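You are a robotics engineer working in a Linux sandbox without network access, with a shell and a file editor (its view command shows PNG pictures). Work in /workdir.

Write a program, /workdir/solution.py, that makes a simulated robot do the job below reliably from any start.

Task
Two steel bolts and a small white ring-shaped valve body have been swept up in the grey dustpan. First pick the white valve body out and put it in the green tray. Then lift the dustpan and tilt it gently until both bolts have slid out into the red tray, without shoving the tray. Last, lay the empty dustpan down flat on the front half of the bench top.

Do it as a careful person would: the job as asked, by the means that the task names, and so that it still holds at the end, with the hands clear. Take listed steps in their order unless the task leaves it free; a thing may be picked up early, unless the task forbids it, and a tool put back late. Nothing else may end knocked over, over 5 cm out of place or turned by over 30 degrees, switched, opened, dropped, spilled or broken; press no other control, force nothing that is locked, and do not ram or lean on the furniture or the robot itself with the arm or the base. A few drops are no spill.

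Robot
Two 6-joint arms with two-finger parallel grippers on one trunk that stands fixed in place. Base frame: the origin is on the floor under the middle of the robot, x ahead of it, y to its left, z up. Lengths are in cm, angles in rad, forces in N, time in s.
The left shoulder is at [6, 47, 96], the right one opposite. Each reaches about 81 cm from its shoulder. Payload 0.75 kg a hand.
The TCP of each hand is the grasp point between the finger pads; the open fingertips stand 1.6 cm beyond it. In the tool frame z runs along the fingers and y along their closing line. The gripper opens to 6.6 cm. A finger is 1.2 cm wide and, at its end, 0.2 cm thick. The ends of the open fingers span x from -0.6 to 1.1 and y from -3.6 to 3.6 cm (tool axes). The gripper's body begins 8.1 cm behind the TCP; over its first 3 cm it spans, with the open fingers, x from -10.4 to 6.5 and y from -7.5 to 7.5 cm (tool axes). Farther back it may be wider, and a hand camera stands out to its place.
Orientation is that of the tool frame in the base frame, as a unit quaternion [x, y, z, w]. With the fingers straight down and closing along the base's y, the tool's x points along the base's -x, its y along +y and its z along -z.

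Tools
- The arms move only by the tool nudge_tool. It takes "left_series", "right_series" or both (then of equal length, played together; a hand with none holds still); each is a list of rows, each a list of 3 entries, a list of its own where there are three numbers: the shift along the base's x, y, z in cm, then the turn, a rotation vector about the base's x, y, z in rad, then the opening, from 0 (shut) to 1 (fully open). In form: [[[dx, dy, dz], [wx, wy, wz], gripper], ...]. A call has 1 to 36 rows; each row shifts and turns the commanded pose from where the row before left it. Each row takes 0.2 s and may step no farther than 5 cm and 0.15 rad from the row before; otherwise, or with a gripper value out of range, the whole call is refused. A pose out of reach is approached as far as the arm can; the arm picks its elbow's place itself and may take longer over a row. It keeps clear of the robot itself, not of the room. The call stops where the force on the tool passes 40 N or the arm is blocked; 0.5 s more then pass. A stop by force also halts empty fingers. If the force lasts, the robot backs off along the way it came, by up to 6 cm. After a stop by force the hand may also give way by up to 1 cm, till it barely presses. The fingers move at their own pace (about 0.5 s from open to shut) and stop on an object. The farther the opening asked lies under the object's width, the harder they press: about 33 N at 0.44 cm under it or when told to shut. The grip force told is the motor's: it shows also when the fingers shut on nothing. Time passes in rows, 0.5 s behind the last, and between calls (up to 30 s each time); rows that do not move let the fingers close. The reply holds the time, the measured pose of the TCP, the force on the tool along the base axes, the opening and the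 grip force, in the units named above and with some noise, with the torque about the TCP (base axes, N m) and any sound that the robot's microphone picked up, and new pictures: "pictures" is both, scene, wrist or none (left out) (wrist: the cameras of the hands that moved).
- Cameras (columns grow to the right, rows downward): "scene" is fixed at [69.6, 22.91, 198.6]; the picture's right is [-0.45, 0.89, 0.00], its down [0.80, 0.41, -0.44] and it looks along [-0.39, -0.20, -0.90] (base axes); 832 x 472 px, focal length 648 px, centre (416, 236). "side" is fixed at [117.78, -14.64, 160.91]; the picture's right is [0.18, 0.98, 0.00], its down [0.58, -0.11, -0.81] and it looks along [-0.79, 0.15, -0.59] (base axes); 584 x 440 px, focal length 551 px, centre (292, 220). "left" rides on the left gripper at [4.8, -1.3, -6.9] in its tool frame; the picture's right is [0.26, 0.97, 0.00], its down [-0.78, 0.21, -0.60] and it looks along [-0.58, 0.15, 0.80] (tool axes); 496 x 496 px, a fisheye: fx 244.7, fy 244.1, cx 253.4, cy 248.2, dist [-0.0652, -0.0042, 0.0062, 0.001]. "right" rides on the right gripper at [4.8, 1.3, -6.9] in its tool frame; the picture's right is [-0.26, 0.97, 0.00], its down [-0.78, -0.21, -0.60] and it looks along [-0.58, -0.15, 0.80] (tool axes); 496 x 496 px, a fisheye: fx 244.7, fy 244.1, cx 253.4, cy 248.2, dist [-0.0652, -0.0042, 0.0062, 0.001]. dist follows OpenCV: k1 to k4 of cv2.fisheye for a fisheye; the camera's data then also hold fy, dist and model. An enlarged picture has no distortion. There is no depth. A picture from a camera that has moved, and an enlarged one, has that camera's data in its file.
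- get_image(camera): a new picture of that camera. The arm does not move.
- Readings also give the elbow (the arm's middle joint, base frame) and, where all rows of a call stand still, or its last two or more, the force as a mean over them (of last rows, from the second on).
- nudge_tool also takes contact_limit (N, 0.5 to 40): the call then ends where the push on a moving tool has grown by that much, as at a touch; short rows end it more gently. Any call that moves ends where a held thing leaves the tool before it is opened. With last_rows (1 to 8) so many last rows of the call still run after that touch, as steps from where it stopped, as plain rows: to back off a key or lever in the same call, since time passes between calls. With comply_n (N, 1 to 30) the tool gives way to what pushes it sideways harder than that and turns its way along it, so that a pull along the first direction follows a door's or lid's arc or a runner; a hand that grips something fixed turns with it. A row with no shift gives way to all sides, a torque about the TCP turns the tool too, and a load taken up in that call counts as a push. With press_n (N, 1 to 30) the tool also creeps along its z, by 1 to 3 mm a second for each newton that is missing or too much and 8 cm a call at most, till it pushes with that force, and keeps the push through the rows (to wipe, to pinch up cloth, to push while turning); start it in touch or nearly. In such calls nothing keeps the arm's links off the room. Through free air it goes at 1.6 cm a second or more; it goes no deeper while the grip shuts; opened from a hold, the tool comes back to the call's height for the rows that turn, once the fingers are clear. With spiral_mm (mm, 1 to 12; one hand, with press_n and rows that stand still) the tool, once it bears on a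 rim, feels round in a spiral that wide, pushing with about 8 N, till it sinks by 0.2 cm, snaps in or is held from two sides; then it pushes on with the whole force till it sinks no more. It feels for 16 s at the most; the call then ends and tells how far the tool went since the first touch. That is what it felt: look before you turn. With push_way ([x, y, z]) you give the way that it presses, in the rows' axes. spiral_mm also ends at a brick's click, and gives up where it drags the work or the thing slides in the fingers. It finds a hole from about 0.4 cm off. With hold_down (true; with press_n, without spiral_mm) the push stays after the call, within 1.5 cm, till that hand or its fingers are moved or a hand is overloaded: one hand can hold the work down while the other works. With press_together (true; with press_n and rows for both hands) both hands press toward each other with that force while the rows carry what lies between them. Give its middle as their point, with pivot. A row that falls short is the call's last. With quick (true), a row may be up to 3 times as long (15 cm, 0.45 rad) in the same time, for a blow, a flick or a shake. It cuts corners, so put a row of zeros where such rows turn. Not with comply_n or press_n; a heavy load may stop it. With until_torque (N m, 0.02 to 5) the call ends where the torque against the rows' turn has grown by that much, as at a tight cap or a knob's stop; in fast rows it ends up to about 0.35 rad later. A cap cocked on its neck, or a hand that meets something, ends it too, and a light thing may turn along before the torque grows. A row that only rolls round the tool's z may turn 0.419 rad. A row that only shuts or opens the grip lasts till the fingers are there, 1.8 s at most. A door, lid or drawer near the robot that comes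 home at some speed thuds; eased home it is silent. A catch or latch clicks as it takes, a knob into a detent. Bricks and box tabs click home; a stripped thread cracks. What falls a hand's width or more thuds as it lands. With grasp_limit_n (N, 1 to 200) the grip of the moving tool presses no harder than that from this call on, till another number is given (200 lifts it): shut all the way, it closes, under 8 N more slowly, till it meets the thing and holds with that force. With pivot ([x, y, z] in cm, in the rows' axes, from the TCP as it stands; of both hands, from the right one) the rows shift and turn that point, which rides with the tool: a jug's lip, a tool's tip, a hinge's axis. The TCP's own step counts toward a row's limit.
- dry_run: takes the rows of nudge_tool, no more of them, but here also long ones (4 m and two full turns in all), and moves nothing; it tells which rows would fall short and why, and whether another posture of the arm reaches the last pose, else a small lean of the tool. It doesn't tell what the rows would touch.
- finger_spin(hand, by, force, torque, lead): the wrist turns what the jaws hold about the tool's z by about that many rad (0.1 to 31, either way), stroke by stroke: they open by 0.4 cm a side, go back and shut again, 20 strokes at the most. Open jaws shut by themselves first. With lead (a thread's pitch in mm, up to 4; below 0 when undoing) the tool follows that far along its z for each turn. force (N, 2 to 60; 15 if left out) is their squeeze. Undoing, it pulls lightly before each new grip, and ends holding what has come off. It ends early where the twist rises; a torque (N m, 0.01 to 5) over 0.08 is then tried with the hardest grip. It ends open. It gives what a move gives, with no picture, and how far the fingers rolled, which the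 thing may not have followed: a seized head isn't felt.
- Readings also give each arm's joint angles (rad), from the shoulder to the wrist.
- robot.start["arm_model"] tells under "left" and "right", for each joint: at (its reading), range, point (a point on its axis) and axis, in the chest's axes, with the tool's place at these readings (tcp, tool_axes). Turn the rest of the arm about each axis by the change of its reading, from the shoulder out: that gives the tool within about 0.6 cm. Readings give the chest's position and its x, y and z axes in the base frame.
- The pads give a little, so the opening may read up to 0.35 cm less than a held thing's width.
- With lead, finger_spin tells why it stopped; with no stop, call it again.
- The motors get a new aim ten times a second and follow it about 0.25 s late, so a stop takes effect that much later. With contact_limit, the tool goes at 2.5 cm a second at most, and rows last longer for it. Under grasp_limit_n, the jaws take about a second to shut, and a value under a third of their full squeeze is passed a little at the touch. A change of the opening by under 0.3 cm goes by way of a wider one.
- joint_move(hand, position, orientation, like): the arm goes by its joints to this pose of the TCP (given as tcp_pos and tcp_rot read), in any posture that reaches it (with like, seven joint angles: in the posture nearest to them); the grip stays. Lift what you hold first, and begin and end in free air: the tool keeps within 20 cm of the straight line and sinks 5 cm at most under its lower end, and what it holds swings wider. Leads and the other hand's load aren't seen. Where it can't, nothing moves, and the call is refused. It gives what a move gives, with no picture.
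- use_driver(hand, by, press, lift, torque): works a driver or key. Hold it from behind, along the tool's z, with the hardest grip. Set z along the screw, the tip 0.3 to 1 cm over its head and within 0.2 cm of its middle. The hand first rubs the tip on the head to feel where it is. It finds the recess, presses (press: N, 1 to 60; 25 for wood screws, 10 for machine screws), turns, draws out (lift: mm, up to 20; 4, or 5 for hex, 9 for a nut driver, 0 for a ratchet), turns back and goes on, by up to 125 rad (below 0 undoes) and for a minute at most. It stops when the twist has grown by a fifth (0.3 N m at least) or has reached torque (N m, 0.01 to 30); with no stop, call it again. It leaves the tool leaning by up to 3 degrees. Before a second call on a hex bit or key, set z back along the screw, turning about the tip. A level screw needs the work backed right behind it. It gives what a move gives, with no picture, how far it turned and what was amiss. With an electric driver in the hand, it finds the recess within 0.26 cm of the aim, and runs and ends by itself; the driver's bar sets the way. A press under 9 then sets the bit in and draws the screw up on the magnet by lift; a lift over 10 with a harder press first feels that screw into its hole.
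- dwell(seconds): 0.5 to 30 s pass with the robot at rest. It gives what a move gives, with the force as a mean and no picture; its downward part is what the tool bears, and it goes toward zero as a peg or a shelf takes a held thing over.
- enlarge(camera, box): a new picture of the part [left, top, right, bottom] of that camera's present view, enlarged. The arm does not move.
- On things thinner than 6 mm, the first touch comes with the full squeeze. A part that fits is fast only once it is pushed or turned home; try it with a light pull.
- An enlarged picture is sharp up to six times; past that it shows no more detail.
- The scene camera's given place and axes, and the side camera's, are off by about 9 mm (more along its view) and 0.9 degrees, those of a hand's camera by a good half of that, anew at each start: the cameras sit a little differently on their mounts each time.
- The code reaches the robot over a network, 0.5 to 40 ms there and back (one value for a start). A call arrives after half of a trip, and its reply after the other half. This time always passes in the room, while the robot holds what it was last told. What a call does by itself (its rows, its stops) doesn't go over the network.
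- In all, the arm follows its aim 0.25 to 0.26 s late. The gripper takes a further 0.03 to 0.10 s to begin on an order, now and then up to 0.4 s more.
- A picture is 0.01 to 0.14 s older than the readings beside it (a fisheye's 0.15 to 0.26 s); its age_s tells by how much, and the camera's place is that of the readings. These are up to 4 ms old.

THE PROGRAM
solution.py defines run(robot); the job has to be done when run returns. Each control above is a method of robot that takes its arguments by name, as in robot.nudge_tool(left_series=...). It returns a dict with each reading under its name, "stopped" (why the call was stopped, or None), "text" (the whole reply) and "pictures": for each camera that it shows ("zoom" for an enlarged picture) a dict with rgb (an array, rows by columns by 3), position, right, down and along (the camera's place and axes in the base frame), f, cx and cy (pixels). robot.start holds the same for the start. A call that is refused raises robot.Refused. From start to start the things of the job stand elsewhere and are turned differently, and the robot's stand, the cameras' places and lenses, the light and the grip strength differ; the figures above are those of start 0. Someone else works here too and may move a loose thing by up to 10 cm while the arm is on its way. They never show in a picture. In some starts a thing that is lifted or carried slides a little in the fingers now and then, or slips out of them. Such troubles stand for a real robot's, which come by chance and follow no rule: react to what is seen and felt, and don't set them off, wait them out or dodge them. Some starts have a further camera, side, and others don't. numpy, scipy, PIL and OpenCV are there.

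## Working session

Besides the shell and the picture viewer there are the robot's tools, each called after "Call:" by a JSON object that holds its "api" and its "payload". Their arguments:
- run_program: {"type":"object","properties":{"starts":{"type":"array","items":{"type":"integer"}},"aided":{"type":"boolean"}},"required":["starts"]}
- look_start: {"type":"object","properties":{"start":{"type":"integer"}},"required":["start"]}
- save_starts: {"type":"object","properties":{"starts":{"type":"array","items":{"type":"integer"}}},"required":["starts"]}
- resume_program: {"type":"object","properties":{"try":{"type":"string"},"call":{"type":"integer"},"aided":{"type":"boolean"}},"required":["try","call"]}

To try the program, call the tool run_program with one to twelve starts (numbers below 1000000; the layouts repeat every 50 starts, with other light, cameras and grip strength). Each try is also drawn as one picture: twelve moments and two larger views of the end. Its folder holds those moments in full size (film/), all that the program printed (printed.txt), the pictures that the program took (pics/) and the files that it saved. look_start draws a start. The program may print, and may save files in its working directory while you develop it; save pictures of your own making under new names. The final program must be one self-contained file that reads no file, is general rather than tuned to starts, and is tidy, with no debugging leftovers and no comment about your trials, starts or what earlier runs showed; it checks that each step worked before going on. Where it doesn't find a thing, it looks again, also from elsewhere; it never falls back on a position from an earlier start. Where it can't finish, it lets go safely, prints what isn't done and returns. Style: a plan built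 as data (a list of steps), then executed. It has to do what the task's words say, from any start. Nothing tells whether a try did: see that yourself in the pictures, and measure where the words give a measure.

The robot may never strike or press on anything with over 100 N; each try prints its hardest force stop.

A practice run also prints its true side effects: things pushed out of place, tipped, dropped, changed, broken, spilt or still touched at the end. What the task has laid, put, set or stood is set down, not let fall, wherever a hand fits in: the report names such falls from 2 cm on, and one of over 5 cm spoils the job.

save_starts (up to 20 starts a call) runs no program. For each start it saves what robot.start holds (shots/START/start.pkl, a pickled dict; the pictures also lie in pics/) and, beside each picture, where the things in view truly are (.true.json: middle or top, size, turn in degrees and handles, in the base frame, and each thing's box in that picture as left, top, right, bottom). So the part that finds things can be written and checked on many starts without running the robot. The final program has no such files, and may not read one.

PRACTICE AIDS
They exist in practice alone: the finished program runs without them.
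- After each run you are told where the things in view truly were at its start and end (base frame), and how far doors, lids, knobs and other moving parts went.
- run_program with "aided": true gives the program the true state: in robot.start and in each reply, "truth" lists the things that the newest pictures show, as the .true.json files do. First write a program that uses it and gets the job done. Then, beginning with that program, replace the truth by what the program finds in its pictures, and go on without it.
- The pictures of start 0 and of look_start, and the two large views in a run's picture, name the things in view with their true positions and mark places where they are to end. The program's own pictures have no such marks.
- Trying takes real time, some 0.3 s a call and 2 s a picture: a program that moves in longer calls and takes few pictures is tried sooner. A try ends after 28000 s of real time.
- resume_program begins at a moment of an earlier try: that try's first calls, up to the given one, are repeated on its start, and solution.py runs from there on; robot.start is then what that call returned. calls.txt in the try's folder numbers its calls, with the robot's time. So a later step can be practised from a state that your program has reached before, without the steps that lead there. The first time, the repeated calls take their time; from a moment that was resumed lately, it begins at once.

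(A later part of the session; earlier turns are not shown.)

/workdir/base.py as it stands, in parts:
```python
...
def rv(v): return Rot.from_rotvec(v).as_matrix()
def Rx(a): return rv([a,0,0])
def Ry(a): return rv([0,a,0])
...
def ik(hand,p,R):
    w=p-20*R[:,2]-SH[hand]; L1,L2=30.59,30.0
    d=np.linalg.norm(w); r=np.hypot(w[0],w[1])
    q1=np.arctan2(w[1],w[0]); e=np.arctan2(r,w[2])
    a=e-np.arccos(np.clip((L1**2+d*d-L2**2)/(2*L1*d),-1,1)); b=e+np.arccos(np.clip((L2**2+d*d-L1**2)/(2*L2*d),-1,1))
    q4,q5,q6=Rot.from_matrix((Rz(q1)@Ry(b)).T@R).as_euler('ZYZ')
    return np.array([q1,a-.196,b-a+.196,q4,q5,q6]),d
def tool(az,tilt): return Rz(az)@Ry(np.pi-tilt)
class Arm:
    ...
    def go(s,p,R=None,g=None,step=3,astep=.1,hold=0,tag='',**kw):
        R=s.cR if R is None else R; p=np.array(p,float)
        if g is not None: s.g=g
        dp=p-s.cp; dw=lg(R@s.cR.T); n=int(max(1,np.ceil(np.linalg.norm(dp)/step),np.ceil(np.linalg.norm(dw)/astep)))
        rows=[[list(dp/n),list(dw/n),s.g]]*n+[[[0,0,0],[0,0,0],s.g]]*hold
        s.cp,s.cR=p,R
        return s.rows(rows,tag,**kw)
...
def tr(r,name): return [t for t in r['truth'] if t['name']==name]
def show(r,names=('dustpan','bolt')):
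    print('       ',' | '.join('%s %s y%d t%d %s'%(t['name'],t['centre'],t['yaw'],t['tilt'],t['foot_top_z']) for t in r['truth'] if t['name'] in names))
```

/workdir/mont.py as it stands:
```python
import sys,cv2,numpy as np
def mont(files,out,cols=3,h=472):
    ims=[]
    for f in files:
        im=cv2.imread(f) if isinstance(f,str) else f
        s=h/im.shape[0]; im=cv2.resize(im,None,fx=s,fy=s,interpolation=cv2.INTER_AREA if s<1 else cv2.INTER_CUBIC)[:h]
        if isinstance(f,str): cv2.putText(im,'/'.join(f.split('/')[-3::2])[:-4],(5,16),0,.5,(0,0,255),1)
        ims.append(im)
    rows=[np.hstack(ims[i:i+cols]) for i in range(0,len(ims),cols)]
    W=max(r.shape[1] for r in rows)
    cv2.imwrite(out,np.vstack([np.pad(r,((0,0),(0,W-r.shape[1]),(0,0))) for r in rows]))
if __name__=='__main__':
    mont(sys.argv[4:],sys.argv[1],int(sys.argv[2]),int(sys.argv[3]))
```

Call:
{"api": "run_program", "payload": {"starts": [0], "aided": true}}

```text
start 0: the program ran to its end; ended at 30 s after 24 calls; force stops 0; side effects: dustpan is still touched; dustpan doesn't lie flat; picture: runs/004_start0/film.png
truly, at the start (base frame, cm): valve body middle [47.7, 7.0, 89.5], turned -90.0 degrees; passed tray middle [42.6, 24.7, 90.0], turned -133.0 degrees; dustpan middle [43.9, -1.0, 91.2], turned 0.0 degrees; scrap tray middle [49.0, -29.0, 90.2], turned -21.0 degrees; bolt middle [47.7, 2.0, 89.2], turned -90.0 degrees; bolt middle [47.7, -4.0, 89.2], turned -90.0 degrees; bench top top [55.0, 15.0, 88.0], turned -90.0 degrees
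truly, at the end (base frame, cm): valve body middle [47.0, 6.9, 92.5], turned -91.0 degrees; passed tray middle [42.6, 24.7, 90.0], turned -133.0 degrees; dustpan middle [43.5, -1.0, 94.9], turned -1.0 degrees; scrap tray middle [49.0, -29.0, 90.2], turned -21.0 degrees; bolt middle [46.8, 1.9, 92.2], turned -91.0 degrees; bolt middle [46.8, -4.1, 92.2], turned -91.0 degrees; bench top top [55.0, 15.0, 88.0], turned -90.0 degrees; kitchen scale tare button middle [61.4, 13.5, 89.9], slid to -0.0 (shut 0.0, open 0.2); connector housing middle [69.8, 1.0, 89.1], turned -99.0 degrees; connector housing middle [69.8, -4.8, 89.1], turned -87.0 degrees; connector housing middle [74.8, 1.0, 89.1], turned -82.0 degrees; housing tray middle [75.0, -2.0, 90.2], turned -90.0 degrees; kitchen scale middle [70.0, 19.0, 88.9], turned -90.0 degrees; valve body middle [70.5, -21.0, 89.5], turned -73.0 degrees
truly, parts that move: kitchen scale tare button slides from 0 (shut) to 2 (open) mm: -0 at the start, -0 to -0 on the way, -0 at the end
.41 106.1 ] err [-0.37 -0.61  0.1 ] [0.17 0.4  0.27] F [-5.4 -9.8 -6.4] T [-0.21, 0.21, -0.09] w 6.6 0.1  []
  16.1 pre p [29.9  -1.42 99.99] err [-0.32 -0.42  0.04] [0.12 0.18 0.5 ] F [ -6.  -21.   -6.1] T [0.37, 0.02, 0.21] w 6.6 0.1  []
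  17.9 pre2 p [31.52 -1.18 96.86] err [-0.39 -0.18  0.53] [0.68 0.04 0.62] F [0.3 4.2 7.3] T [-0.38, 0.21, -0.16] w 6.6 0.1  []
  19.6 at p [33.31 -1.18 93.04] err [-0.29 -0.18  0.34] [0.57 0.04 0.6 ] F [0.  4.8 6.5] T [-0.39, 0.23, -0.14] w 6.6 0.0  []
  21.2 shut p [33.36 -1.21 92.97] err [-0.24 -0.21  0.27] [ 0.44 -0.07  0.68] F [-1.1 -3.3  6.2] T [-0.02, 0.13, -0.03] w 2.18 33.2  []
        dustpan [44.0, -0.9, 91.2] y0 t0 [88.0, 94.4] | bolt [47.8, 2.0, 89.2] y-90 t1 [88.4, 90.1] | bolt [47.7, -4.0, 89.2] y-90 t1 [88.4, 90.1]
  23.3 lift p [33.24 -1.57 94.03] err [-0.36 -0.57 -1.67] [-1.54  0.63  0.6 ] F [ -3.5 -11.6 -10.1] T [0.25, 0.01, 0.25] w 2.15 33.4  []
        dustpan [43.8, -1.3, 91.8] y-1 t2 [88.0, 95.7] | bolt [47.5, 1.6, 89.8] y-90 t2 [88.9, 90.7] | bolt [47.5, -4.4, 89.7] y-90 t2 [88.8, 90.6]
  26.1 lift p [33.33 -1.19 99.  ] err [-0.27 -0.19 -2.7 ] [-2.41  1.1   0.29] F [ -0.5  -4.  -11.8] T [0.28, 0.0, 0.14] w 2.15 32.8  []
        dustpan [43.5, -1.1, 94.8] y-1 t13 [88.0, 101.6] | bolt [46.9, 1.8, 92.1] y-91 t12 [91.0, 93.2] | bolt [46.8, -4.2, 92.1] y-91 t12 [91.0, 93.2]
  29.8 lift p [33.34 -1.19 99.22] err [-0.26 -0.19 -2.48] [-2.27  1.1   0.2 ] F [-0.2  1.  -8.6] T [0.1, -0.02, 0.06] w 2.15 33.2  []
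        dustpan [43.5, -1.0, 94.9] y-1 t13 [88.0, 101.9] | bolt [46.8, 1.9, 92.2] y-91 t12 [91.1, 93.3] | bolt [46.8, -4.1, 92.2] y-91 t12 [91.1, 93.3]
t: 29.8
left_tcp_pos: [30.06, 46.96, 117.95]
left_tcp_rot: [0.0, 1.0, -0.002, -0.004]
left_contact_force: [0.3, -0.5, -1.0]
left_mean force: [-0.11, -0.21, 0.13]
left_wrist_torque: [0.04, -0.01, 0.02]
left_grip_width: 6.6
left_finger_force: 0.1
left_joint angles: [-0.002, -0.311, 0.0, 1.485, 0.003, 1.974, 0.0]
left_elbow: [2.52, 47.0, 126.42]
right_tcp_pos: [33.34, -1.19, 99.22]
right_tcp_rot: [-0.006, 0.978, -0.019, 0.207]
right_contact_force: [-0.2, 1.0, -8.6]
right_mean force: [-0.23, -1.42, -10.21]
right_wrist_torque: [0.1, -0.02, 0.06]
right_grip_width: 2.15
right_finger_force: 33.2
right_joint angles: [1.178, 0.532, 0.0, 1.084, -0.405, 1.405, 1.21]
right_elbow: [13.81, -28.19, 118.8]
right joints allow a turn about the tool's z of: [1.745, -4.189]
chest position: [0.0, -0.01, 96.01]
chest axes: [[1.0, 0.0, 0.0], [0.0, 1.0, 0.0], [0.0, 0.0, 1.0]]
```

```bash
cd /workdir; head -19 runs/004_start0/printed.txt | cut -c1-150; ls runs/004_start0 runs/004_start0/pics | grep -v json | tr '\n' ' '; cd runs/004_start0/pics; python3 ../../../mont.py /workdir/pics/a.png 3 496 $(ls *_right.png | sed -n '2p;4p;7p') $(ls *_scene.png | tail -1) ../film/11*
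```

```text
(array([ 1.18,  0.55,  1.27, -0.44,  1.17,  1.32]), np.float64(51.98506334659438))
   1.9 mid p [ 29.77 -25.01 105.98] err [-0.23 -0.01 -0.02] [-0.32  0.87  0.4 ] F [ 5.6 11.2  6.9] T [-0.3, 0.29, -0.11] w 6.6 0.0  []
   2.6 still p [ 29.77 -25.09 105.96] err [-0.23 -0.09 -0.04] [-0.24  0.76  0.53] F [ 6.2 12.   7. ] T [-0.27, 0.34, -0.15] w 6.6 0.0  []
   3.3 still p [ 29.77 -25.1  105.95] err [-0.23 -0.1  -0.05] [-0.24  0.76  0.53] F [ 6.  10.1  6.5] T [-0.28, 0.3, -0.12] w 6.6 0.0  []
   4.0 still p [ 29.76 -25.11 105.94] err [-0.24 -0.11 -0.06] [-0.24  0.76  0.53] F [ 5.7 10.4  6.2] T [-0.25, 0.29, -0.13] w 6.6 0.2  []
   4.8 still p [ 29.76 -25.12 105.93] err [-0.24 -0.12 -0.07] [-0.24  0.76  0.53] F [ 6.4 11.   5.4] T [-0.24, 0.31, -0.11] w 6.6 0.0  []
   5.5 up p [ 29.77 -25.14 105.94] err [-0.23 -0.14 -0.36] [-0.24  0.76  0.53] F [ 2.1  3.5 -6. ] T [0.36, -0.19, 0.11] w 6.6 0.1  []
   6.2 up p [ 29.75 -25.25 105.96] err [-0.25 -0.25 -0.64] [-0.57  0.87  0.46] F [-0.4  0.3 -9.2] T [0.32, -0.22, 0.15] w 6.6 0.1  []
   7.0 up p [ 29.77 -25.26 106.34] err [-0.23 -0.26 -0.56] [-0.68  0.76  0.44] F [ 0.1 -0.3 -9.6] T [0.31, -0.3, 0.12] w 6.6 0.0  []
   7.7 up p [ 29.79 -25.23 106.72] err [-0.21 -0.23 -0.48] [-0.43  0.76  0.37] F [-0.9 -1.6 -9.2] T [0.29, -0.24, 0.14] w 6.6 0.0  []
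   8.4 dn p [ 29.79 -25.23 106.75] err [-0.21 -0.23 -0.15] [-0.43  0.76  0.37] F [ 2.5  4.  -1.1] T [-0.11, 0.0, -0.05] w 6.6 0.1  []
   9.1 dn p [ 29.88 -25.1  106.77] err [-0.12 -0.1   0.17] [0.04 0.51 0.36] F [7.6 7.6 7.2] T [-0.35, 0.31, -0.1] w 6.6 0.0  []
   9.9 dn p [ 29.83 -25.1  106.45] err [-0.17 -0.1   0.15] [0.04 0.51 0.36] F [6.7 8.3 7.4] T [-0.32, 0.29, -0.12] w 6.6 0.0  []
  10.6 dn p [ 29.8  -25.12 106.17] err [-0.2  -0.12  0.17] [-0.05  0.51  0.22] F [7.5 8.  7.6] T [-0.32, 0.31, -0.17] w 6.6 0.1  []
  11.3 y p [ 29.74 -25.06 106.17] err [-0.26 -0.36  0.17] [0.06 0.51 0.25] F [ 1.4 -0.1  1.1] T [-0.23, 0.25, -0.11] w 6.6 0.0  []
  12.1 y p [ 29.69 -24.93 106.18] err [-0.31 -0.53  0.18] [0.17 0.4  0.27] F [-1.  -3.  -1.4] T [-0.26, 0.3, -0.14] w 6.6 0.1  []
  12.8 y p [ 29.67 -24.67 106.12] err [-0.33 -0.57  0.12] [0.17 0.4  0.27] F [ -5.  -11.5  -6.6] T [-0.18, 0.25, -0.09] w 6.6 0.0  []
  13.6 y p [ 29.63 -24.41 106.1 ] err [-0.37 -0.61  0.1 ] [0.17 0.4  0.27] F [-5.4 -9.8 -6.4] T [-0.21, 0.21, -0.09] w 6.6 0.1  []
  16.1 pre p [29.9  -1.42 99.99] err [-0.32 -0.42  0.04] [0.12 0.18 0.5 ] F [ -6.  -21.   -6.1] T [0.37, 0.02, 0.21] w 6.6 0.1  []
runs/004_start0: calls.txt film film.png log.pkl pics printed.txt solution.py  runs/004_start0/pics: 000_left.png 000_right.png 000_scene.png 000_side.png 020_right.png 020_scene.png 021_right.png 022_right.png 022_scene.png 023_right.png 023_scene.png 024_right.png 024_scene.png 025_right.png 025_scene.png 026_right.png 026_scene.png 
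```

View /workdir/pics/a.png

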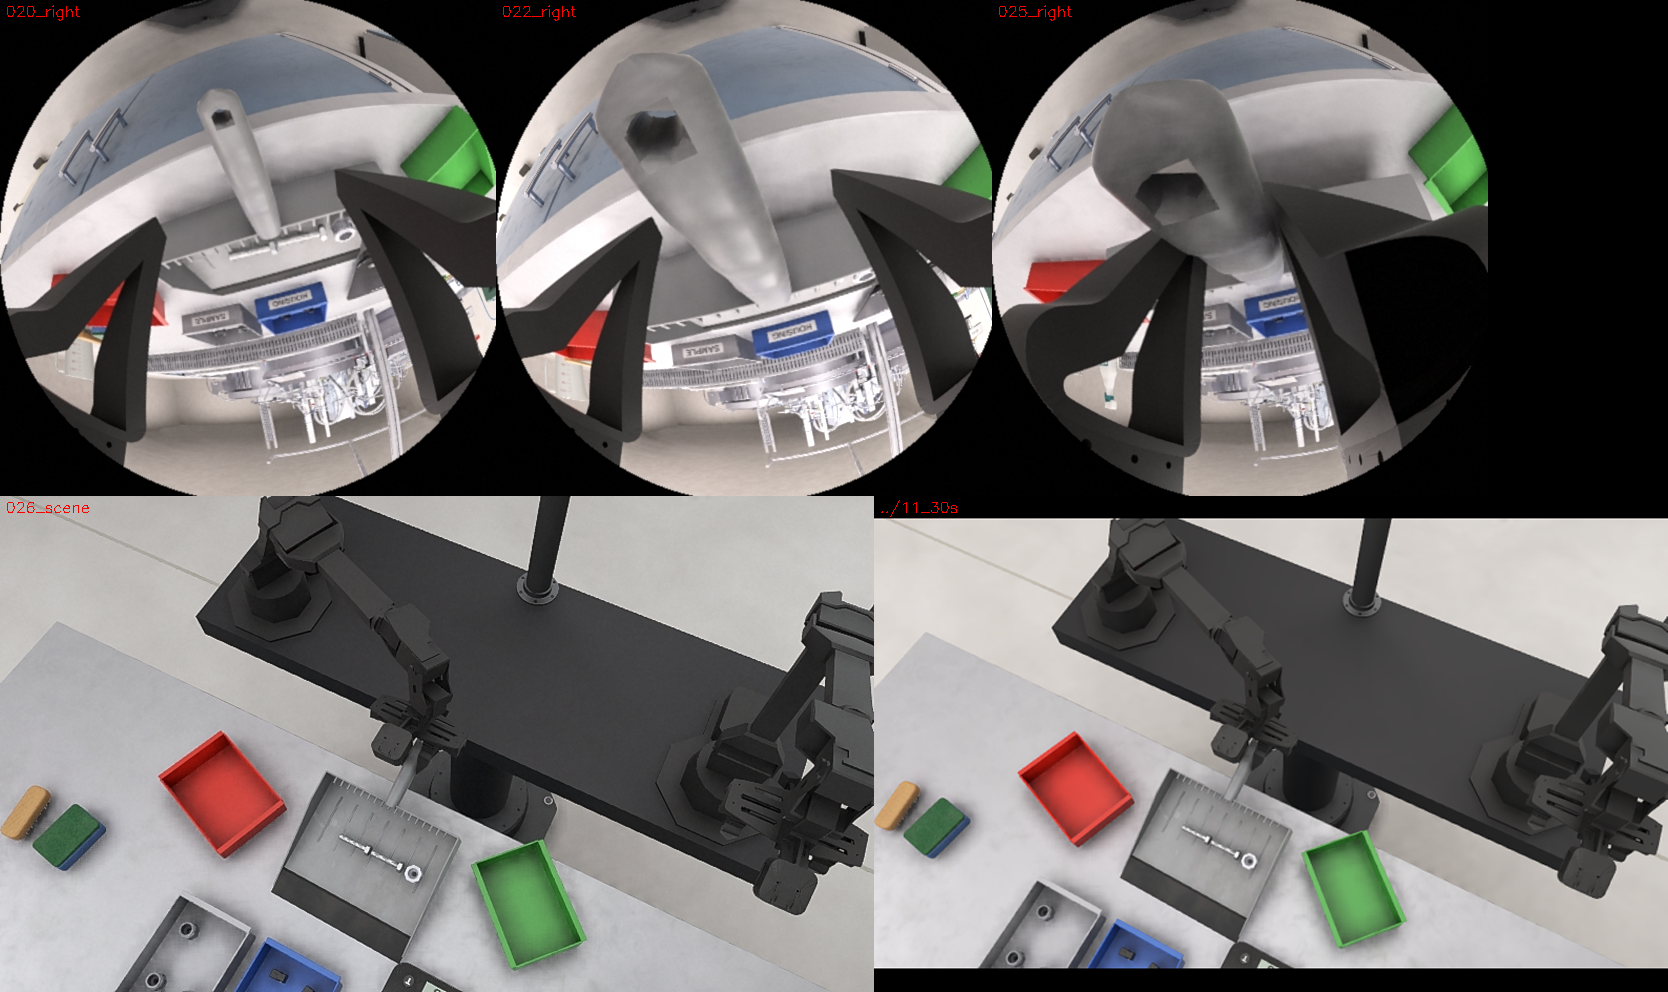

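```bash
cd /workdir; cat > tri.py <<'E'
import json,numpy as np
from scipy.optimize import least_squares
from base import *
def cam(f):
    c=json.load(open(f)); return dict(p=np.array(c['position']),R=np.array([c['right'],c['down'],c['along']]).T,f=c['f'],c=np.array([c['cx'],c['cy']]))
def proj(c,X,d=np.zeros(6)):
    Y=(np.atleast_2d(X)-c['p']-d[:3])@(rv(d[3:])@c['R']); return Y[:,:2]/Y[:,2:]*c['f']+c['c']
A=cam('runs/003_start0/pics/001_zoom.json');B=cam('runs/003_start0/pics/002_zoom.json')
known={'lipR':([61.05,-13.25,88],(208,321),(972-832,439)),'valve':([47.7,7,90.7],(493,282),(1238-832,217)),'hole':([27.9,-1,94.2],(516,33),(1082-832,31))}
unk={'backR':((332,87),(938-832,155)),'backL':((583,209),(1268-832,115)),'rubR':((238,274),(968-832,378)),'rubL':((485,403),(1327-832,326)),'floorR':((340,117),(951-832,193)),'floorL':((570,231),(1261-832,161)),'tip':((522,23),(1080-832,24)),'root':((453,157),(1107-832,146)),
'g1':((748,201),(1384-832,48)),'g2':((608,248),(1314-832,132)),'b0':((351,215),(1045-832,262)),'b1':((469,268),(1205-832,236))}
def res(x):
    r=[x[:3]/.6,x[3:6]/.01,x[6:9]/.6,x[9:12]/.01]
    for X,a,b in known.values(): r+=[(proj(A,X,x[:6])[0]-a)/2,(proj(B,X,x[6:12])[0]-b)/2]
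    for i,(a,b) in enumerate(unk.values()): X=x[12+3*i:15+3*i]; r+=[proj(A,X,x[:6])[0]-a,proj(B,X,x[6:12])[0]-b]
    X=x[12:].reshape(-1,3)
    r+=[[(X[8,2]-92)*10,(X[9,2]-92)*10,(X[0,2]-X[1,2])*10,(X[0,0]-X[1,0])*10]]
    return np.concatenate(r)
s=least_squares(res,np.r_[np.zeros(12),np.tile([45,0,90.],len(unk))]); x=s.x
print(s.cost,x[:3],x[3:6]/D,x[6:9],x[9:12]/D)
for i,k in enumerate(unk): print(k,x[12+3*i:15+3*i])
A0=cam('start0/pics/000_scene.json');B0=cam('start0/pics/000_side.json')
def tri(a,b): return least_squares(lambda X:np.r_[proj(A0,X,x[:6])[0]-a,proj(B0,X,x[6:12])[0]-b],[20,0,85]).x
print('mast',tri((511,88),(247,156)))
def plane(c,d,u,z):
    v=rv(d[3:])@c['R']@np.r_[(np.array(u)-c['c'])/c['f'],1]; o=c['p']+d[:3]; return o+v*(z-o[2])/v[2]
z=tri((511,88),(247,156))[2]
print('plat',plane(A0,x[:6],(187,115),z-.5),plane(B0,x[6:12],(506,208),z-.5),'bench',plane(A0,x[:6],(54,120),88),plane(A0,x[:6],(600,366),88))
E
python3 tri.py
python3 - <<'E'
import cv2,numpy as np
a=cv2.imread('/workdir/shots/0/pics/000_side.png')[0:140,130:270]
b=cv2.imread('/workdir/shots/0/pics/000_side.png')[0:140,444:584]
c=cv2.imread('/workdir/shots/10/pics/000_scene.png')[0:140,580:720]
d=cv2.imread('/workdir/shots/18/pics/000_scene.png')[0:140,60:200]
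cv2.imwrite('/workdir/pics/a.png',(255*(cv2.resize(np.hstack([a,b,c,d]),None,fx=3,fy=3,interpolation=cv2.INTER_CUBIC)/255.)**.6).astype(np.uint8))
E
```

```text
59.8099972071198 [1.03 1.22 2.54] [-0.26 -0.28  0.04] [-3.19  0.54 -2.49] [0.27 0.66 0.21]
backR [ 39.21 -13.51  92.53]
backL [39.2  11.38 92.6 ]
rubR [ 56.59 -13.16  88.38]
rubL [56.54 10.99 88.48]
floorR [ 40.32 -12.69  89.44]
floorL [40.5  10.76 89.21]
tip [26.58 -1.02 93.74]
root [39.85 -1.01 91.94]
g1 [31.98 23.37 92.01]
g2 [41.09 14.57 92.02]
b0 [47.8  -6.94 88.94]
b1 [47.38  4.63 89.09]
mast [-24.51  -1.03  81.15]
plat [ 15.59 -63.3   80.65] [11.82 59.41 80.65] bench [ 32.81 -82.54  88.  ] [30.38 39.19 88.  ]
```

View /workdir/pics/a.png

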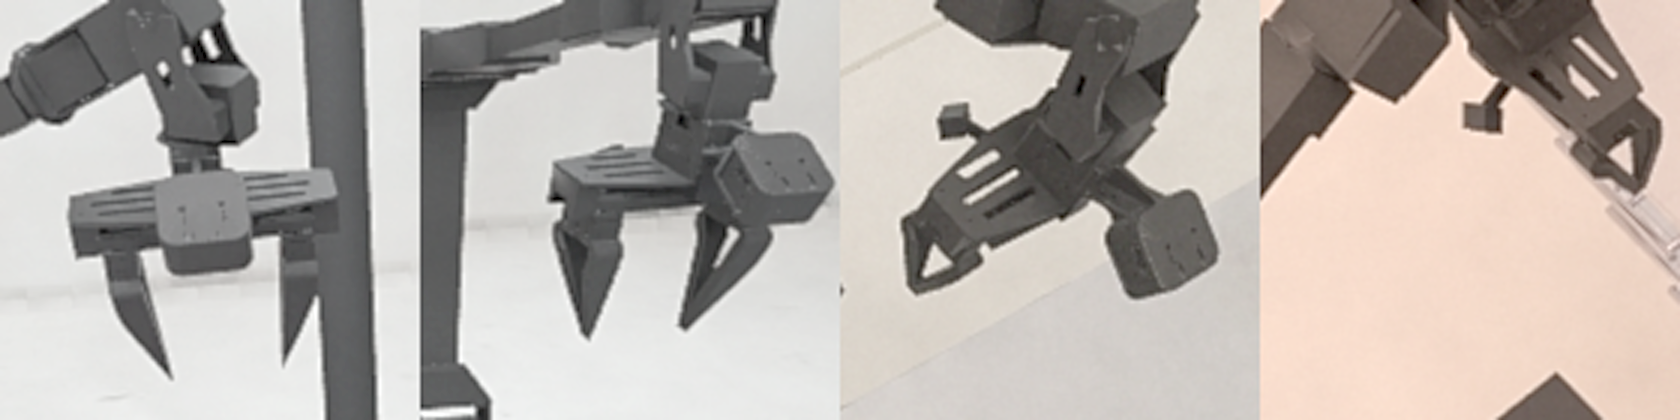

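```bash
cd /workdir; cat > exp.py <<'E'
def grasp(t,phi): return Ry(10*D)@Rx(phi*D)@tool(0,t*D)
def run(robot):
    log=[]
    A=Arm(robot,'right',log)
    r=A.go([28,-10,108],grasp(20,0),tag='mid',pictures='scene')
    for t,phi,dx,deep in [(12,0,4,0),(12,0,3.5,2),(30,45,2,1),(30,70,2,.5)]:
        pan=tr(r,'dustpan')[0]; h=np.array(pan['handles'][0])
        R=grasp(t,phi); g=h+Ry(10*D)@[dx,0,0]+deep*R[:,2]
        print('=====',t,phi,dx,deep,ik('right',g,R))
        A.go(g-8*R[:,2],R,g=.75,tag='pre',hold=2)
        A.go(g,R,tag='at',step=1,hold=1)
        r=A.go(g,R,g=0,tag='shut',hold=3,pictures='both'); show(r,['dustpan'])
        r=A.go(g+[0,0,8],Ry(-10*D)@R,tag='lift',step=.7,hold=2,pictures='scene'); show(r,['dustpan'])
        r=A.go(g+[0,0,13],Ry(-15*D)@R,tag='lift',step=.7,hold=2,pictures='both'); show(r,['dustpan'])
        r=A.go(A.cp,tag='wait',hold=25,pictures='scene'); show(r,['dustpan'])
        r=A.go(g+[0,0,.5],R,tag='down',step=.7,hold=2)
        r=A.go(A.cp,g=.75,tag='open',hold=2)
        r=A.go(g-8*R[:,2],R,tag='out',step=1.5,pictures='scene'); show(r)
    pickle.dump(log,open('log.pkl','wb'))
E
cat base.py exp.py > solution.py
```

```text
(no output)
```

Call:
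{"api": "run_program", "payload": {"starts": [0], "aided": true}}

```text
start 0: the program ran to its end; ended at 102 s after 37 calls; force stops 0; side effects: none; picture: runs/005_start0/film.png
truly, at the start (base frame, cm): valve body middle [47.7, 7.0, 89.5], turned -90.0 degrees; passed tray middle [42.6, 24.7, 90.0], turned -133.0 degrees; dustpan middle [43.9, -1.0, 91.2], turned 0.0 degrees; scrap tray middle [49.0, -29.0, 90.2], turned -21.0 degrees; bolt middle [47.7, 2.0, 89.2], turned -90.0 degrees; bolt middle [47.7, -4.0, 89.2], turned -90.0 degrees; bench top top [55.0, 15.0, 88.0], turned -90.0 degrees
truly, at the end (base frame, cm): valve body middle [52.4, 14.5, 90.4], turned -80.0 degrees; passed tray middle [42.4, 25.0, 90.0], turned -134.0 degrees; dustpan middle [42.8, 2.0, 91.4], turned 10.0 degrees; scrap tray middle [49.0, -29.0, 90.2], turned -21.0 degrees; bolt middle [64.0, -1.1, 88.9], turned -120.0 degrees; bolt middle [61.8, -3.3, 88.9], turned -98.0 degrees; bench top top [55.0, 15.0, 88.0], turned -90.0 degrees; kitchen scale tare button middle [61.4, 13.5, 89.9], slid to -0.0 (shut 0.0, open 0.2); connector housing middle [69.8, -4.8, 89.1], turned -87.0 degrees; connector housing middle [69.8, 1.0, 89.1], turned -99.0 degrees; valve body middle [70.5, -21.0, 89.5], turned -73.0 degrees
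truly, parts that move: kitchen scale tare button slides from 0 (shut) to 2 (open) mm: -0 at the start, -0 to -0 on the way, -0 at the end; left cupboard door turns from 0 (shut) to 110 (open) degrees: 0 at the start, 0 to 0 on the way, 0 at the end
 []
        dustpan [41.8, 2.8, 98.1] y23 t21 [88.5, 107.6]
  69.3 wait p [ 34.02  -0.13 102.54] err [ 0.06 -0.34 -2.32] [-1.98  1.38 -0.46] F [ 4.3  4.7 -8.6] T [0.13, 0.24, 0.04] w 2.74 32.9  []
        dustpan [41.7, 3.0, 98.4] y23 t22 [88.7, 108.0]
  73.9 down p [33.55  0.28 93.69] err [-0.41  0.07  1.33] [ 0.29 -2.54  1.67] F [-0.7  4.9  7.8] T [-0.06, -0.63, 0.28] w 2.71 33.0  []
  75.2 open p [33.68  0.07 93.07] err [-0.28 -0.14  0.71] [ 0.59 -0.58  0.11] F [-0.7  2.8  3.9] T [0.17, -0.22, 0.11] w 4.92 0.0  []
  76.9 out p [30.86 -5.09 96.59] err [-0.01 -0.4  -0.79] [-0.45  0.3  -0.48] F [ 7.3 13.1 -3.3] T [0.36, -0.21, 0.05] w 4.92 0.1  []
        dustpan [43.1, 1.3, 91.2] y7 t0 [88.0, 94.4] | bolt [63.9, -1.1, 88.9] y-123 t0 [88.0, 89.7] | bolt [61.5, -3.3, 88.9] y-88 t0 [88.0, 89.7]
===== 30 70 2 0.5 (array([ 1.03,  0.35,  2.05,  3.04,  0.44, -1.52]), np.float64(36.42787917930198))
  78.9 pre p [29.81 -6.48 96.23] err [-0.15 -0.28  0.84] [ 0.42 -0.52 -0.8 ] F [1.7 2.7 7.5] T [-0.46, 0.19, 0.04] w 4.92 0.0  []
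  81.2 at p [33.12 -0.28 92.48] err [-0.37 -0.59  0.12] [-0.15 -0.41 -0.56] F [ -6.8 -13.7   2.2] T [0.4, -0.19, -0.07] w 4.92 0.1  []
  82.7 shut p [33.04 -0.15 92.59] err [-0.45 -0.46  0.23] [-0.14 -0.74 -0.08] F [-6.1 -6.9  1.9] T [0.42, -0.31, -0.13] w 2.57 33.0  []
        dustpan [43.2, 1.5, 91.7] y6 t2 [88.0, 95.4]
  86.1 lift p [33.24 -0.22 97.97] err [-0.25 -0.53 -2.39] [-1.94  2.12 -0.87] F [  0.5  -1.4 -14.9] T [0.31, 0.12, -0.02] w 2.15 32.9  []
        dustpan [43.3, 1.8, 96.3] y10 t17 [88.5, 104.1]
  88.6 lift p [ 33.51  -0.13 102.88] err [ 0.02 -0.44 -2.48] [-1.65  2.44 -0.51] F [  0.6  -0.3 -14. ] T [0.24, 0.03, -0.07] w 2.15 33.2  []
        dustpan [43.7, 1.9, 102.0] y11 t18 [95.1, 108.8]
  94.4 wait p [ 33.51  -0.03 103.23] err [ 0.02 -0.34 -2.13] [-1.36  2.26 -0.55] F [  1.9   2.7 -10.4] T [0.16, 0.12, -0.06] w 2.15 33.1  []
        dustpan [43.7, 2.0, 102.3] y11 t17 [95.5, 109.2]
  98.9 down p [33.27  0.27 94.38] err [-0.22 -0.04  1.52] [ 0.94 -1.93  0.04] F [0.6 3.9 7.7] T [0.32, -0.49, -0.13] w 2.31 32.7  []
 100.2 open p [33.24  0.11 93.65] err [-0.25 -0.2   0.79] [ 0.7  -0.82 -0.25] F [-0.9  2.3  4.2] T [0.19, -0.07, -0.04] w 4.92 0.2  []
 102.0 out p [29.96 -6.28 94.92] err [-0.   -0.08 -0.47] [-0.6   0.16 -0.4 ] F [ 6.1 12.4 -5.7] T [-0.02, -0.04, 0.01] w 4.88 0.0  []
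        dustpan [42.8, 2.0, 91.4] y10 t3 [87.4, 95.4] | bolt [64.0, -1.1, 88.9] y-120 t0 [88.0, 89.7] | bolt [61.8, -3.3, 88.9] y-98 t0 [88.0, 89.7]
```

```bash
cd /workdir; R=$(ls -d runs/* | tail -1); grep -v " pre \| out \| open " $R/printed.txt | cut -c1-170; cd $R/pics; python3 ../../../mont.py /workdir/pics/a.png 4 400 $(ls *_right.png | tail -8)
```

```text
   1.4 mid p [ 28.11 -10.   107.12] err [ 0.11  0.   -0.88] [-1.15  0.94  0.01] F [ 9.6 18.5  7.9] T [-0.3, 0.22, 0.01] w 6.6 0.1  []
===== 12 0 4 0 (array([ 1.  ,  0.74,  0.9 , -0.03,  1.49,  1.01]), np.float64(56.913345763506726))
   5.9 at p [35.67 -1.24 91.97] err [-0.37 -0.24 -0.24] [ 0.12  0.05 -0.23] F [ 5.4 10.   6.3] T [-0.44, 0.17, -0.01] w 5.02 0.0  []
   7.4 shut p [35.66 -1.25 91.88] err [-0.38 -0.25 -0.33] [0.11 0.17 0.12] F [ 7.5 12.1  8.1] T [-0.2, 0.22, 0.05] w 2.08 32.9  []
        dustpan [44.0, -0.9, 91.2] y-1 t0 [88.0, 94.4]
  10.7 lift p [35.95 -1.4  97.24] err [-0.09 -0.4  -2.97] [-2.06  2.02 -0.1 ] F [ -0.6  -3.3 -12.1] T [0.47, 0.03, -0.01] w 2.08 32.9  []
        dustpan [44.1, -1.1, 94.9] y0 t12 [88.0, 101.7]
  13.3 lift p [ 36.03  -1.01 103.55] err [-0.01 -0.01 -1.66] [-1.36  1.26 -0.2 ] F [ -5.6 -11.6 -13.2] T [0.42, 0.06, 0.02] w 2.08 33.2  []
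        dustpan [43.4, -0.7, 99.0] y0 t27 [88.0, 109.9]
  19.0 wait p [ 36.01  -1.   103.76] err [-0.03  0.   -1.45] [-1.13  1.13 -0.17] F [-0.9 -3.7 -6.6] T [0.3, 0.08, 0.05] w 2.08 32.8  []
        dustpan [43.3, -0.6, 99.1] y1 t28 [88.0, 110.2]
  23.6 down p [35.64 -1.11 93.12] err [-0.4  -0.11  0.41] [ 0.56 -0.29  0.47] F [2.2 8.1 7.1] T [-0.17, -0.09, 0.1] w 2.05 33.4  []
        dustpan [43.8, -0.5, 91.2] y1 t0 [88.0, 94.4] | bolt [63.9, -1.1, 88.9] y-124 t0 [88.0, 89.7] | bolt [61.3, -3.2, 88.9] y-93 t0 [88.0, 89.7]
===== 12 0 3.5 2 (array([ 1.02,  0.74,  0.95, -0.03,  1.43,  1.02]), np.float64(56.32410346390526))
  30.3 at p [35.07 -0.96 90.81] err [-0.35 -0.26  0.52] [ 0.68 -0.29  0.36] F [3.  5.7 6.9] T [-0.41, 0.15, 0.02] w 4.95 0.1  []
  31.8 shut p [35.07 -0.96 90.76] err [-0.35 -0.26  0.47] [ 0.56 -0.41  0.58] F [0.1 0.9 6.1] T [-0.09, 0.21, 0.15] w 1.78 32.9  []
        dustpan [43.8, -0.5, 91.2] y0 t0 [88.0, 94.4]
  35.2 lift p [35.37 -1.17 95.52] err [-0.05 -0.47 -2.77] [-2.19  1.79  0.  ] F [ -1.   -2.5 -11.2] T [0.45, -0.04, 0.02] w 1.75 33.3  []
        dustpan [43.7, -1.0, 94.3] y-2 t11 [88.0, 100.7]
  37.7 lift p [ 35.43  -0.97 100.62] err [ 0.01 -0.27 -2.67] [-1.96  1.71 -0.06] F [  0.2  -1.8 -11.2] T [0.44, -0.04, 0.06] w 1.72 33.1  []
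        dustpan [43.2, -0.7, 97.7] y-1 t23 [88.0, 107.5]
  43.5 wait p [ 35.41  -0.92 100.97] err [-0.01 -0.22 -2.32] [-1.75  1.49  0.09] F [ 3.2  4.  -6.7] T [0.22, 0.01, 0.06] w 1.72 33.2  []
        dustpan [43.1, -0.7, 98.0] y-1 t24 [88.0, 107.9]
  48.0 down p [34.86 -0.82 91.21] err [-0.56 -0.12  0.42] [ 0.56 -0.29  0.47] F [-2.9 -2.6  3.3] T [0.11, -0.27, 0.11] w 1.72 32.6  []
        dustpan [43.5, -0.5, 91.2] y-1 t0 [88.0, 94.4] | bolt [63.9, -1.1, 88.9] y-124 t0 [88.0, 89.7] | bolt [61.3, -3.2, 88.9] y-93 t0 [88.0, 89.7]
===== 30 45 2 1 (array([ 1.05,  0.33,  1.83, -0.16,  0.17,  1.48]), np.float64(41.53677301163609))
  56.1 at p [33.46 -0.43 91.81] err [-0.5  -0.64 -0.05] [-0.28  0.26 -0.09] F [ -7.7 -13.1   2.4] T [-0.43, 0.17, -0.03] w 4.92 0.0  []
  57.7 shut p [33.59 -0.23 92.01] err [-0.37 -0.44  0.15] [-0.45 -0.8   0.73] F [ -8.9 -11.9   0.2] T [0.39, -0.48, 0.26] w 2.81 32.6  []
        dustpan [43.6, -0.8, 91.3] y-2 t0 [88.0, 94.6]
  61.0 lift p [33.75 -0.24 97.39] err [-0.21 -0.45 -2.47] [-1.98  1.68 -0.74] F [  2.8  -1.4 -10.7] T [0.28, 0.24, 0.14] w 2.74 32.7  []
        dustpan [42.8, 1.0, 94.8] y9 t12 [88.0, 101.5]
  63.6 lift p [ 34.02  -0.21 102.2 ] err [ 0.06 -0.42 -2.66] [-2.22  1.7  -0.52] F [  2.5  -0.8 -12.2] T [0.32, 0.25, 0.17] w 2.74 32.9  []
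        dustpan [41.8, 2.8, 98.1] y23 t21 [88.5, 107.6]
  69.3 wait p [ 34.02  -0.13 102.54] err [ 0.06 -0.34 -2.32] [-1.98  1.38 -0.46] F [ 4.3  4.7 -8.6] T [0.13, 0.24, 0.04] w 2.74 32.9  []
        dustpan [41.7, 3.0, 98.4] y23 t22 [88.7, 108.0]
  73.9 down p [33.55  0.28 93.69] err [-0.41  0.07  1.33] [ 0.29 -2.54  1.67] F [-0.7  4.9  7.8] T [-0.06, -0.63, 0.28] w 2.71 33.0  []
        dustpan [43.1, 1.3, 91.2] y7 t0 [88.0, 94.4] | bolt [63.9, -1.1, 88.9] y-123 t0 [88.0, 89.7] | bolt [61.5, -3.3, 88.9] y-88 t0 [88.0, 89.7]
===== 30 70 2 0.5 (array([ 1.03,  0.35,  2.05,  3.04,  0.44, -1.52]), np.float64(36.42787917930198))
  81.2 at p [33.12 -0.28 92.48] err [-0.37 -0.59  0.12] [-0.15 -0.41 -0.56] F [ -6.8 -13.7   2.2] T [0.4, -0.19, -0.07] w 4.92 0.1  []
  82.7 shut p [33.04 -0.15 92.59] err [-0.45 -0.46  0.23] [-0.14 -0.74 -0.08] F [-6.1 -6.9  1.9] T [0.42, -0.31, -0.13] w 2.57 33.0  []
        dustpan [43.2, 1.5, 91.7] y6 t2 [88.0, 95.4]
  86.1 lift p [33.24 -0.22 97.97] err [-0.25 -0.53 -2.39] [-1.94  2.12 -0.87] F [  0.5  -1.4 -14.9] T [0.31, 0.12, -0.02] w 2.15 32.9  []
        dustpan [43.3, 1.8, 96.3] y10 t17 [88.5, 104.1]
  88.6 lift p [ 33.51  -0.13 102.88] err [ 0.02 -0.44 -2.48] [-1.65  2.44 -0.51] F [  0.6  -0.3 -14. ] T [0.24, 0.03, -0.07] w 2.15 33.2  []
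        dustpan [43.7, 1.9, 102.0] y11 t18 [95.1, 108.8]
  94.4 wait p [ 33.51  -0.03 103.23] err [ 0.02 -0.34 -2.13] [-1.36  2.26 -0.55] F [  1.9   2.7 -10.4] T [0.16, 0.12, -0.06] w 2.15 33.1  []
        dustpan [43.7, 2.0, 102.3] y11 t17 [95.5, 109.2]
  98.9 down p [33.27  0.27 94.38] err [-0.22 -0.04  1.52] [ 0.94 -1.93  0.04] F [0.6 3.9 7.7] T [0.32, -0.49, -0.13] w 2.31 32.7  []
        dustpan [42.8, 2.0, 91.4] y10 t3 [87.4, 95.4] | bolt [64.0, -1.1, 88.9] y-120 t0 [88.0, 89.7] | bolt [61.8, -3.3, 88.9] y-98 t0 [88.0, 89.7]
```

View /workdir/pics/a.png

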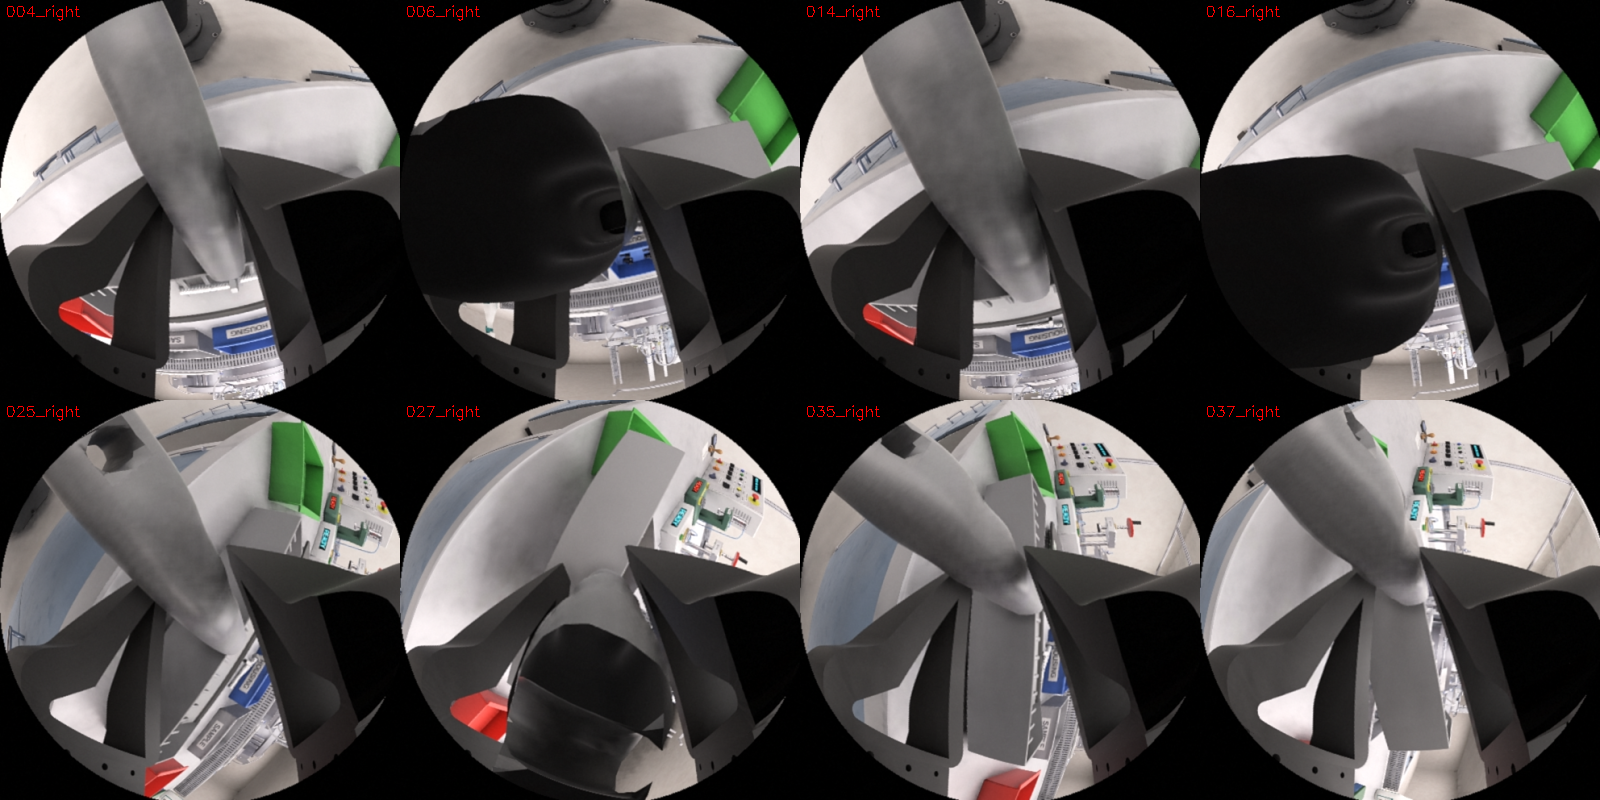

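```bash
cd /workdir; cat > exp.py <<'E'
def grasp(t,phi): return Ry(10*D)@Rx(phi*D)@tool(0,t*D)
def run(robot):
    log=[]
    A=Arm(robot,'right',log)
    r=A.go([26,-8,108],grasp(70,0),tag='mid',pictures='scene')
    r=A.go([24,-4,104],grasp(90,90),tag='mid',pictures='scene')
    for t,phi,dx,deep in [(90,90,0,0),(72,90,0,0.),(90,0,0,0)]:
        pan=tr(r,'dustpan')[0]; h=np.array(pan['handles'][0])
        R=grasp(t,phi); g=h+Ry(10*D)@[dx,0,0]+deep*R[:,2]
        print('=====',t,phi,dx,deep,ik('right',g,R))
        A.go(g-9*R[:,2],R,g=.8,tag='pre',hold=2,pictures='wrist')
        A.go(g,R,tag='at',step=1,hold=1)
        r=A.go(g,R,g=0,tag='shut',hold=3,pictures='both'); show(r,['dustpan'])
        r=A.go(g+[0,0,6],Ry(-8*D)@R,tag='lift',step=.7,hold=2,pictures='scene'); show(r,['dustpan'])
        r=A.go(g+[0,0,9],Ry(-8*D)@R,tag='wait',step=.7,hold=25,pictures='both'); show(r,['dustpan'])
        r=A.go(g+[0,0,.5],R,tag='down',step=.7,hold=2)
        r=A.go(A.cp,g=.8,tag='open',hold=2)
        r=A.go(g-9*R[:,2],R,tag='out',step=1.5,pictures='scene'); show(r)
    pickle.dump(log,open('log.pkl','wb'))
    print('\n'*3000)
E
cat base.py exp.py > solution.py
```

```text
(no output)
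```

Call:
{"api": "run_program", "payload": {"starts": [0], "aided": true}}

```text
start 0: the program ran to its end; ended at 73 s after 26 calls; force stops 0; side effects: none; picture: runs/006_start0/film.png
truly, at the start (base frame, cm): valve body middle [47.7, 7.0, 89.5], turned -90.0 degrees; passed tray middle [42.6, 24.7, 90.0], turned -133.0 degrees; dustpan middle [43.9, -1.0, 91.2], turned 0.0 degrees; scrap tray middle [49.0, -29.0, 90.2], turned -21.0 degrees; bolt middle [47.7, 2.0, 89.2], turned -90.0 degrees; bolt middle [47.7, -4.0, 89.2], turned -90.0 degrees; bench top top [55.0, 15.0, 88.0], turned -90.0 degrees
truly, at the end (base frame, cm): valve body middle [47.7, 7.0, 89.5], turned -90.0 degrees; passed tray middle [42.6, 24.7, 90.0], turned -133.0 degrees; dustpan middle [43.9, -1.0, 91.2], turned 0.0 degrees; scrap tray middle [49.0, -29.0, 90.2], turned -21.0 degrees; bolt middle [47.7, 2.0, 89.2], turned -90.0 degrees; bolt middle [47.7, -4.0, 89.2], turned -90.0 degrees; bench top top [55.0, 15.0, 88.0], turned -90.0 degrees; kitchen scale tare button middle [61.4, 13.5, 89.9], slid to -0.0 (shut 0.0, open 0.2)
truly, parts that move: kitchen scale tare button slides from 0 (shut) to 2 (open) mm: -0 at the start, -0 to -0 on the way, -0 at the end
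```

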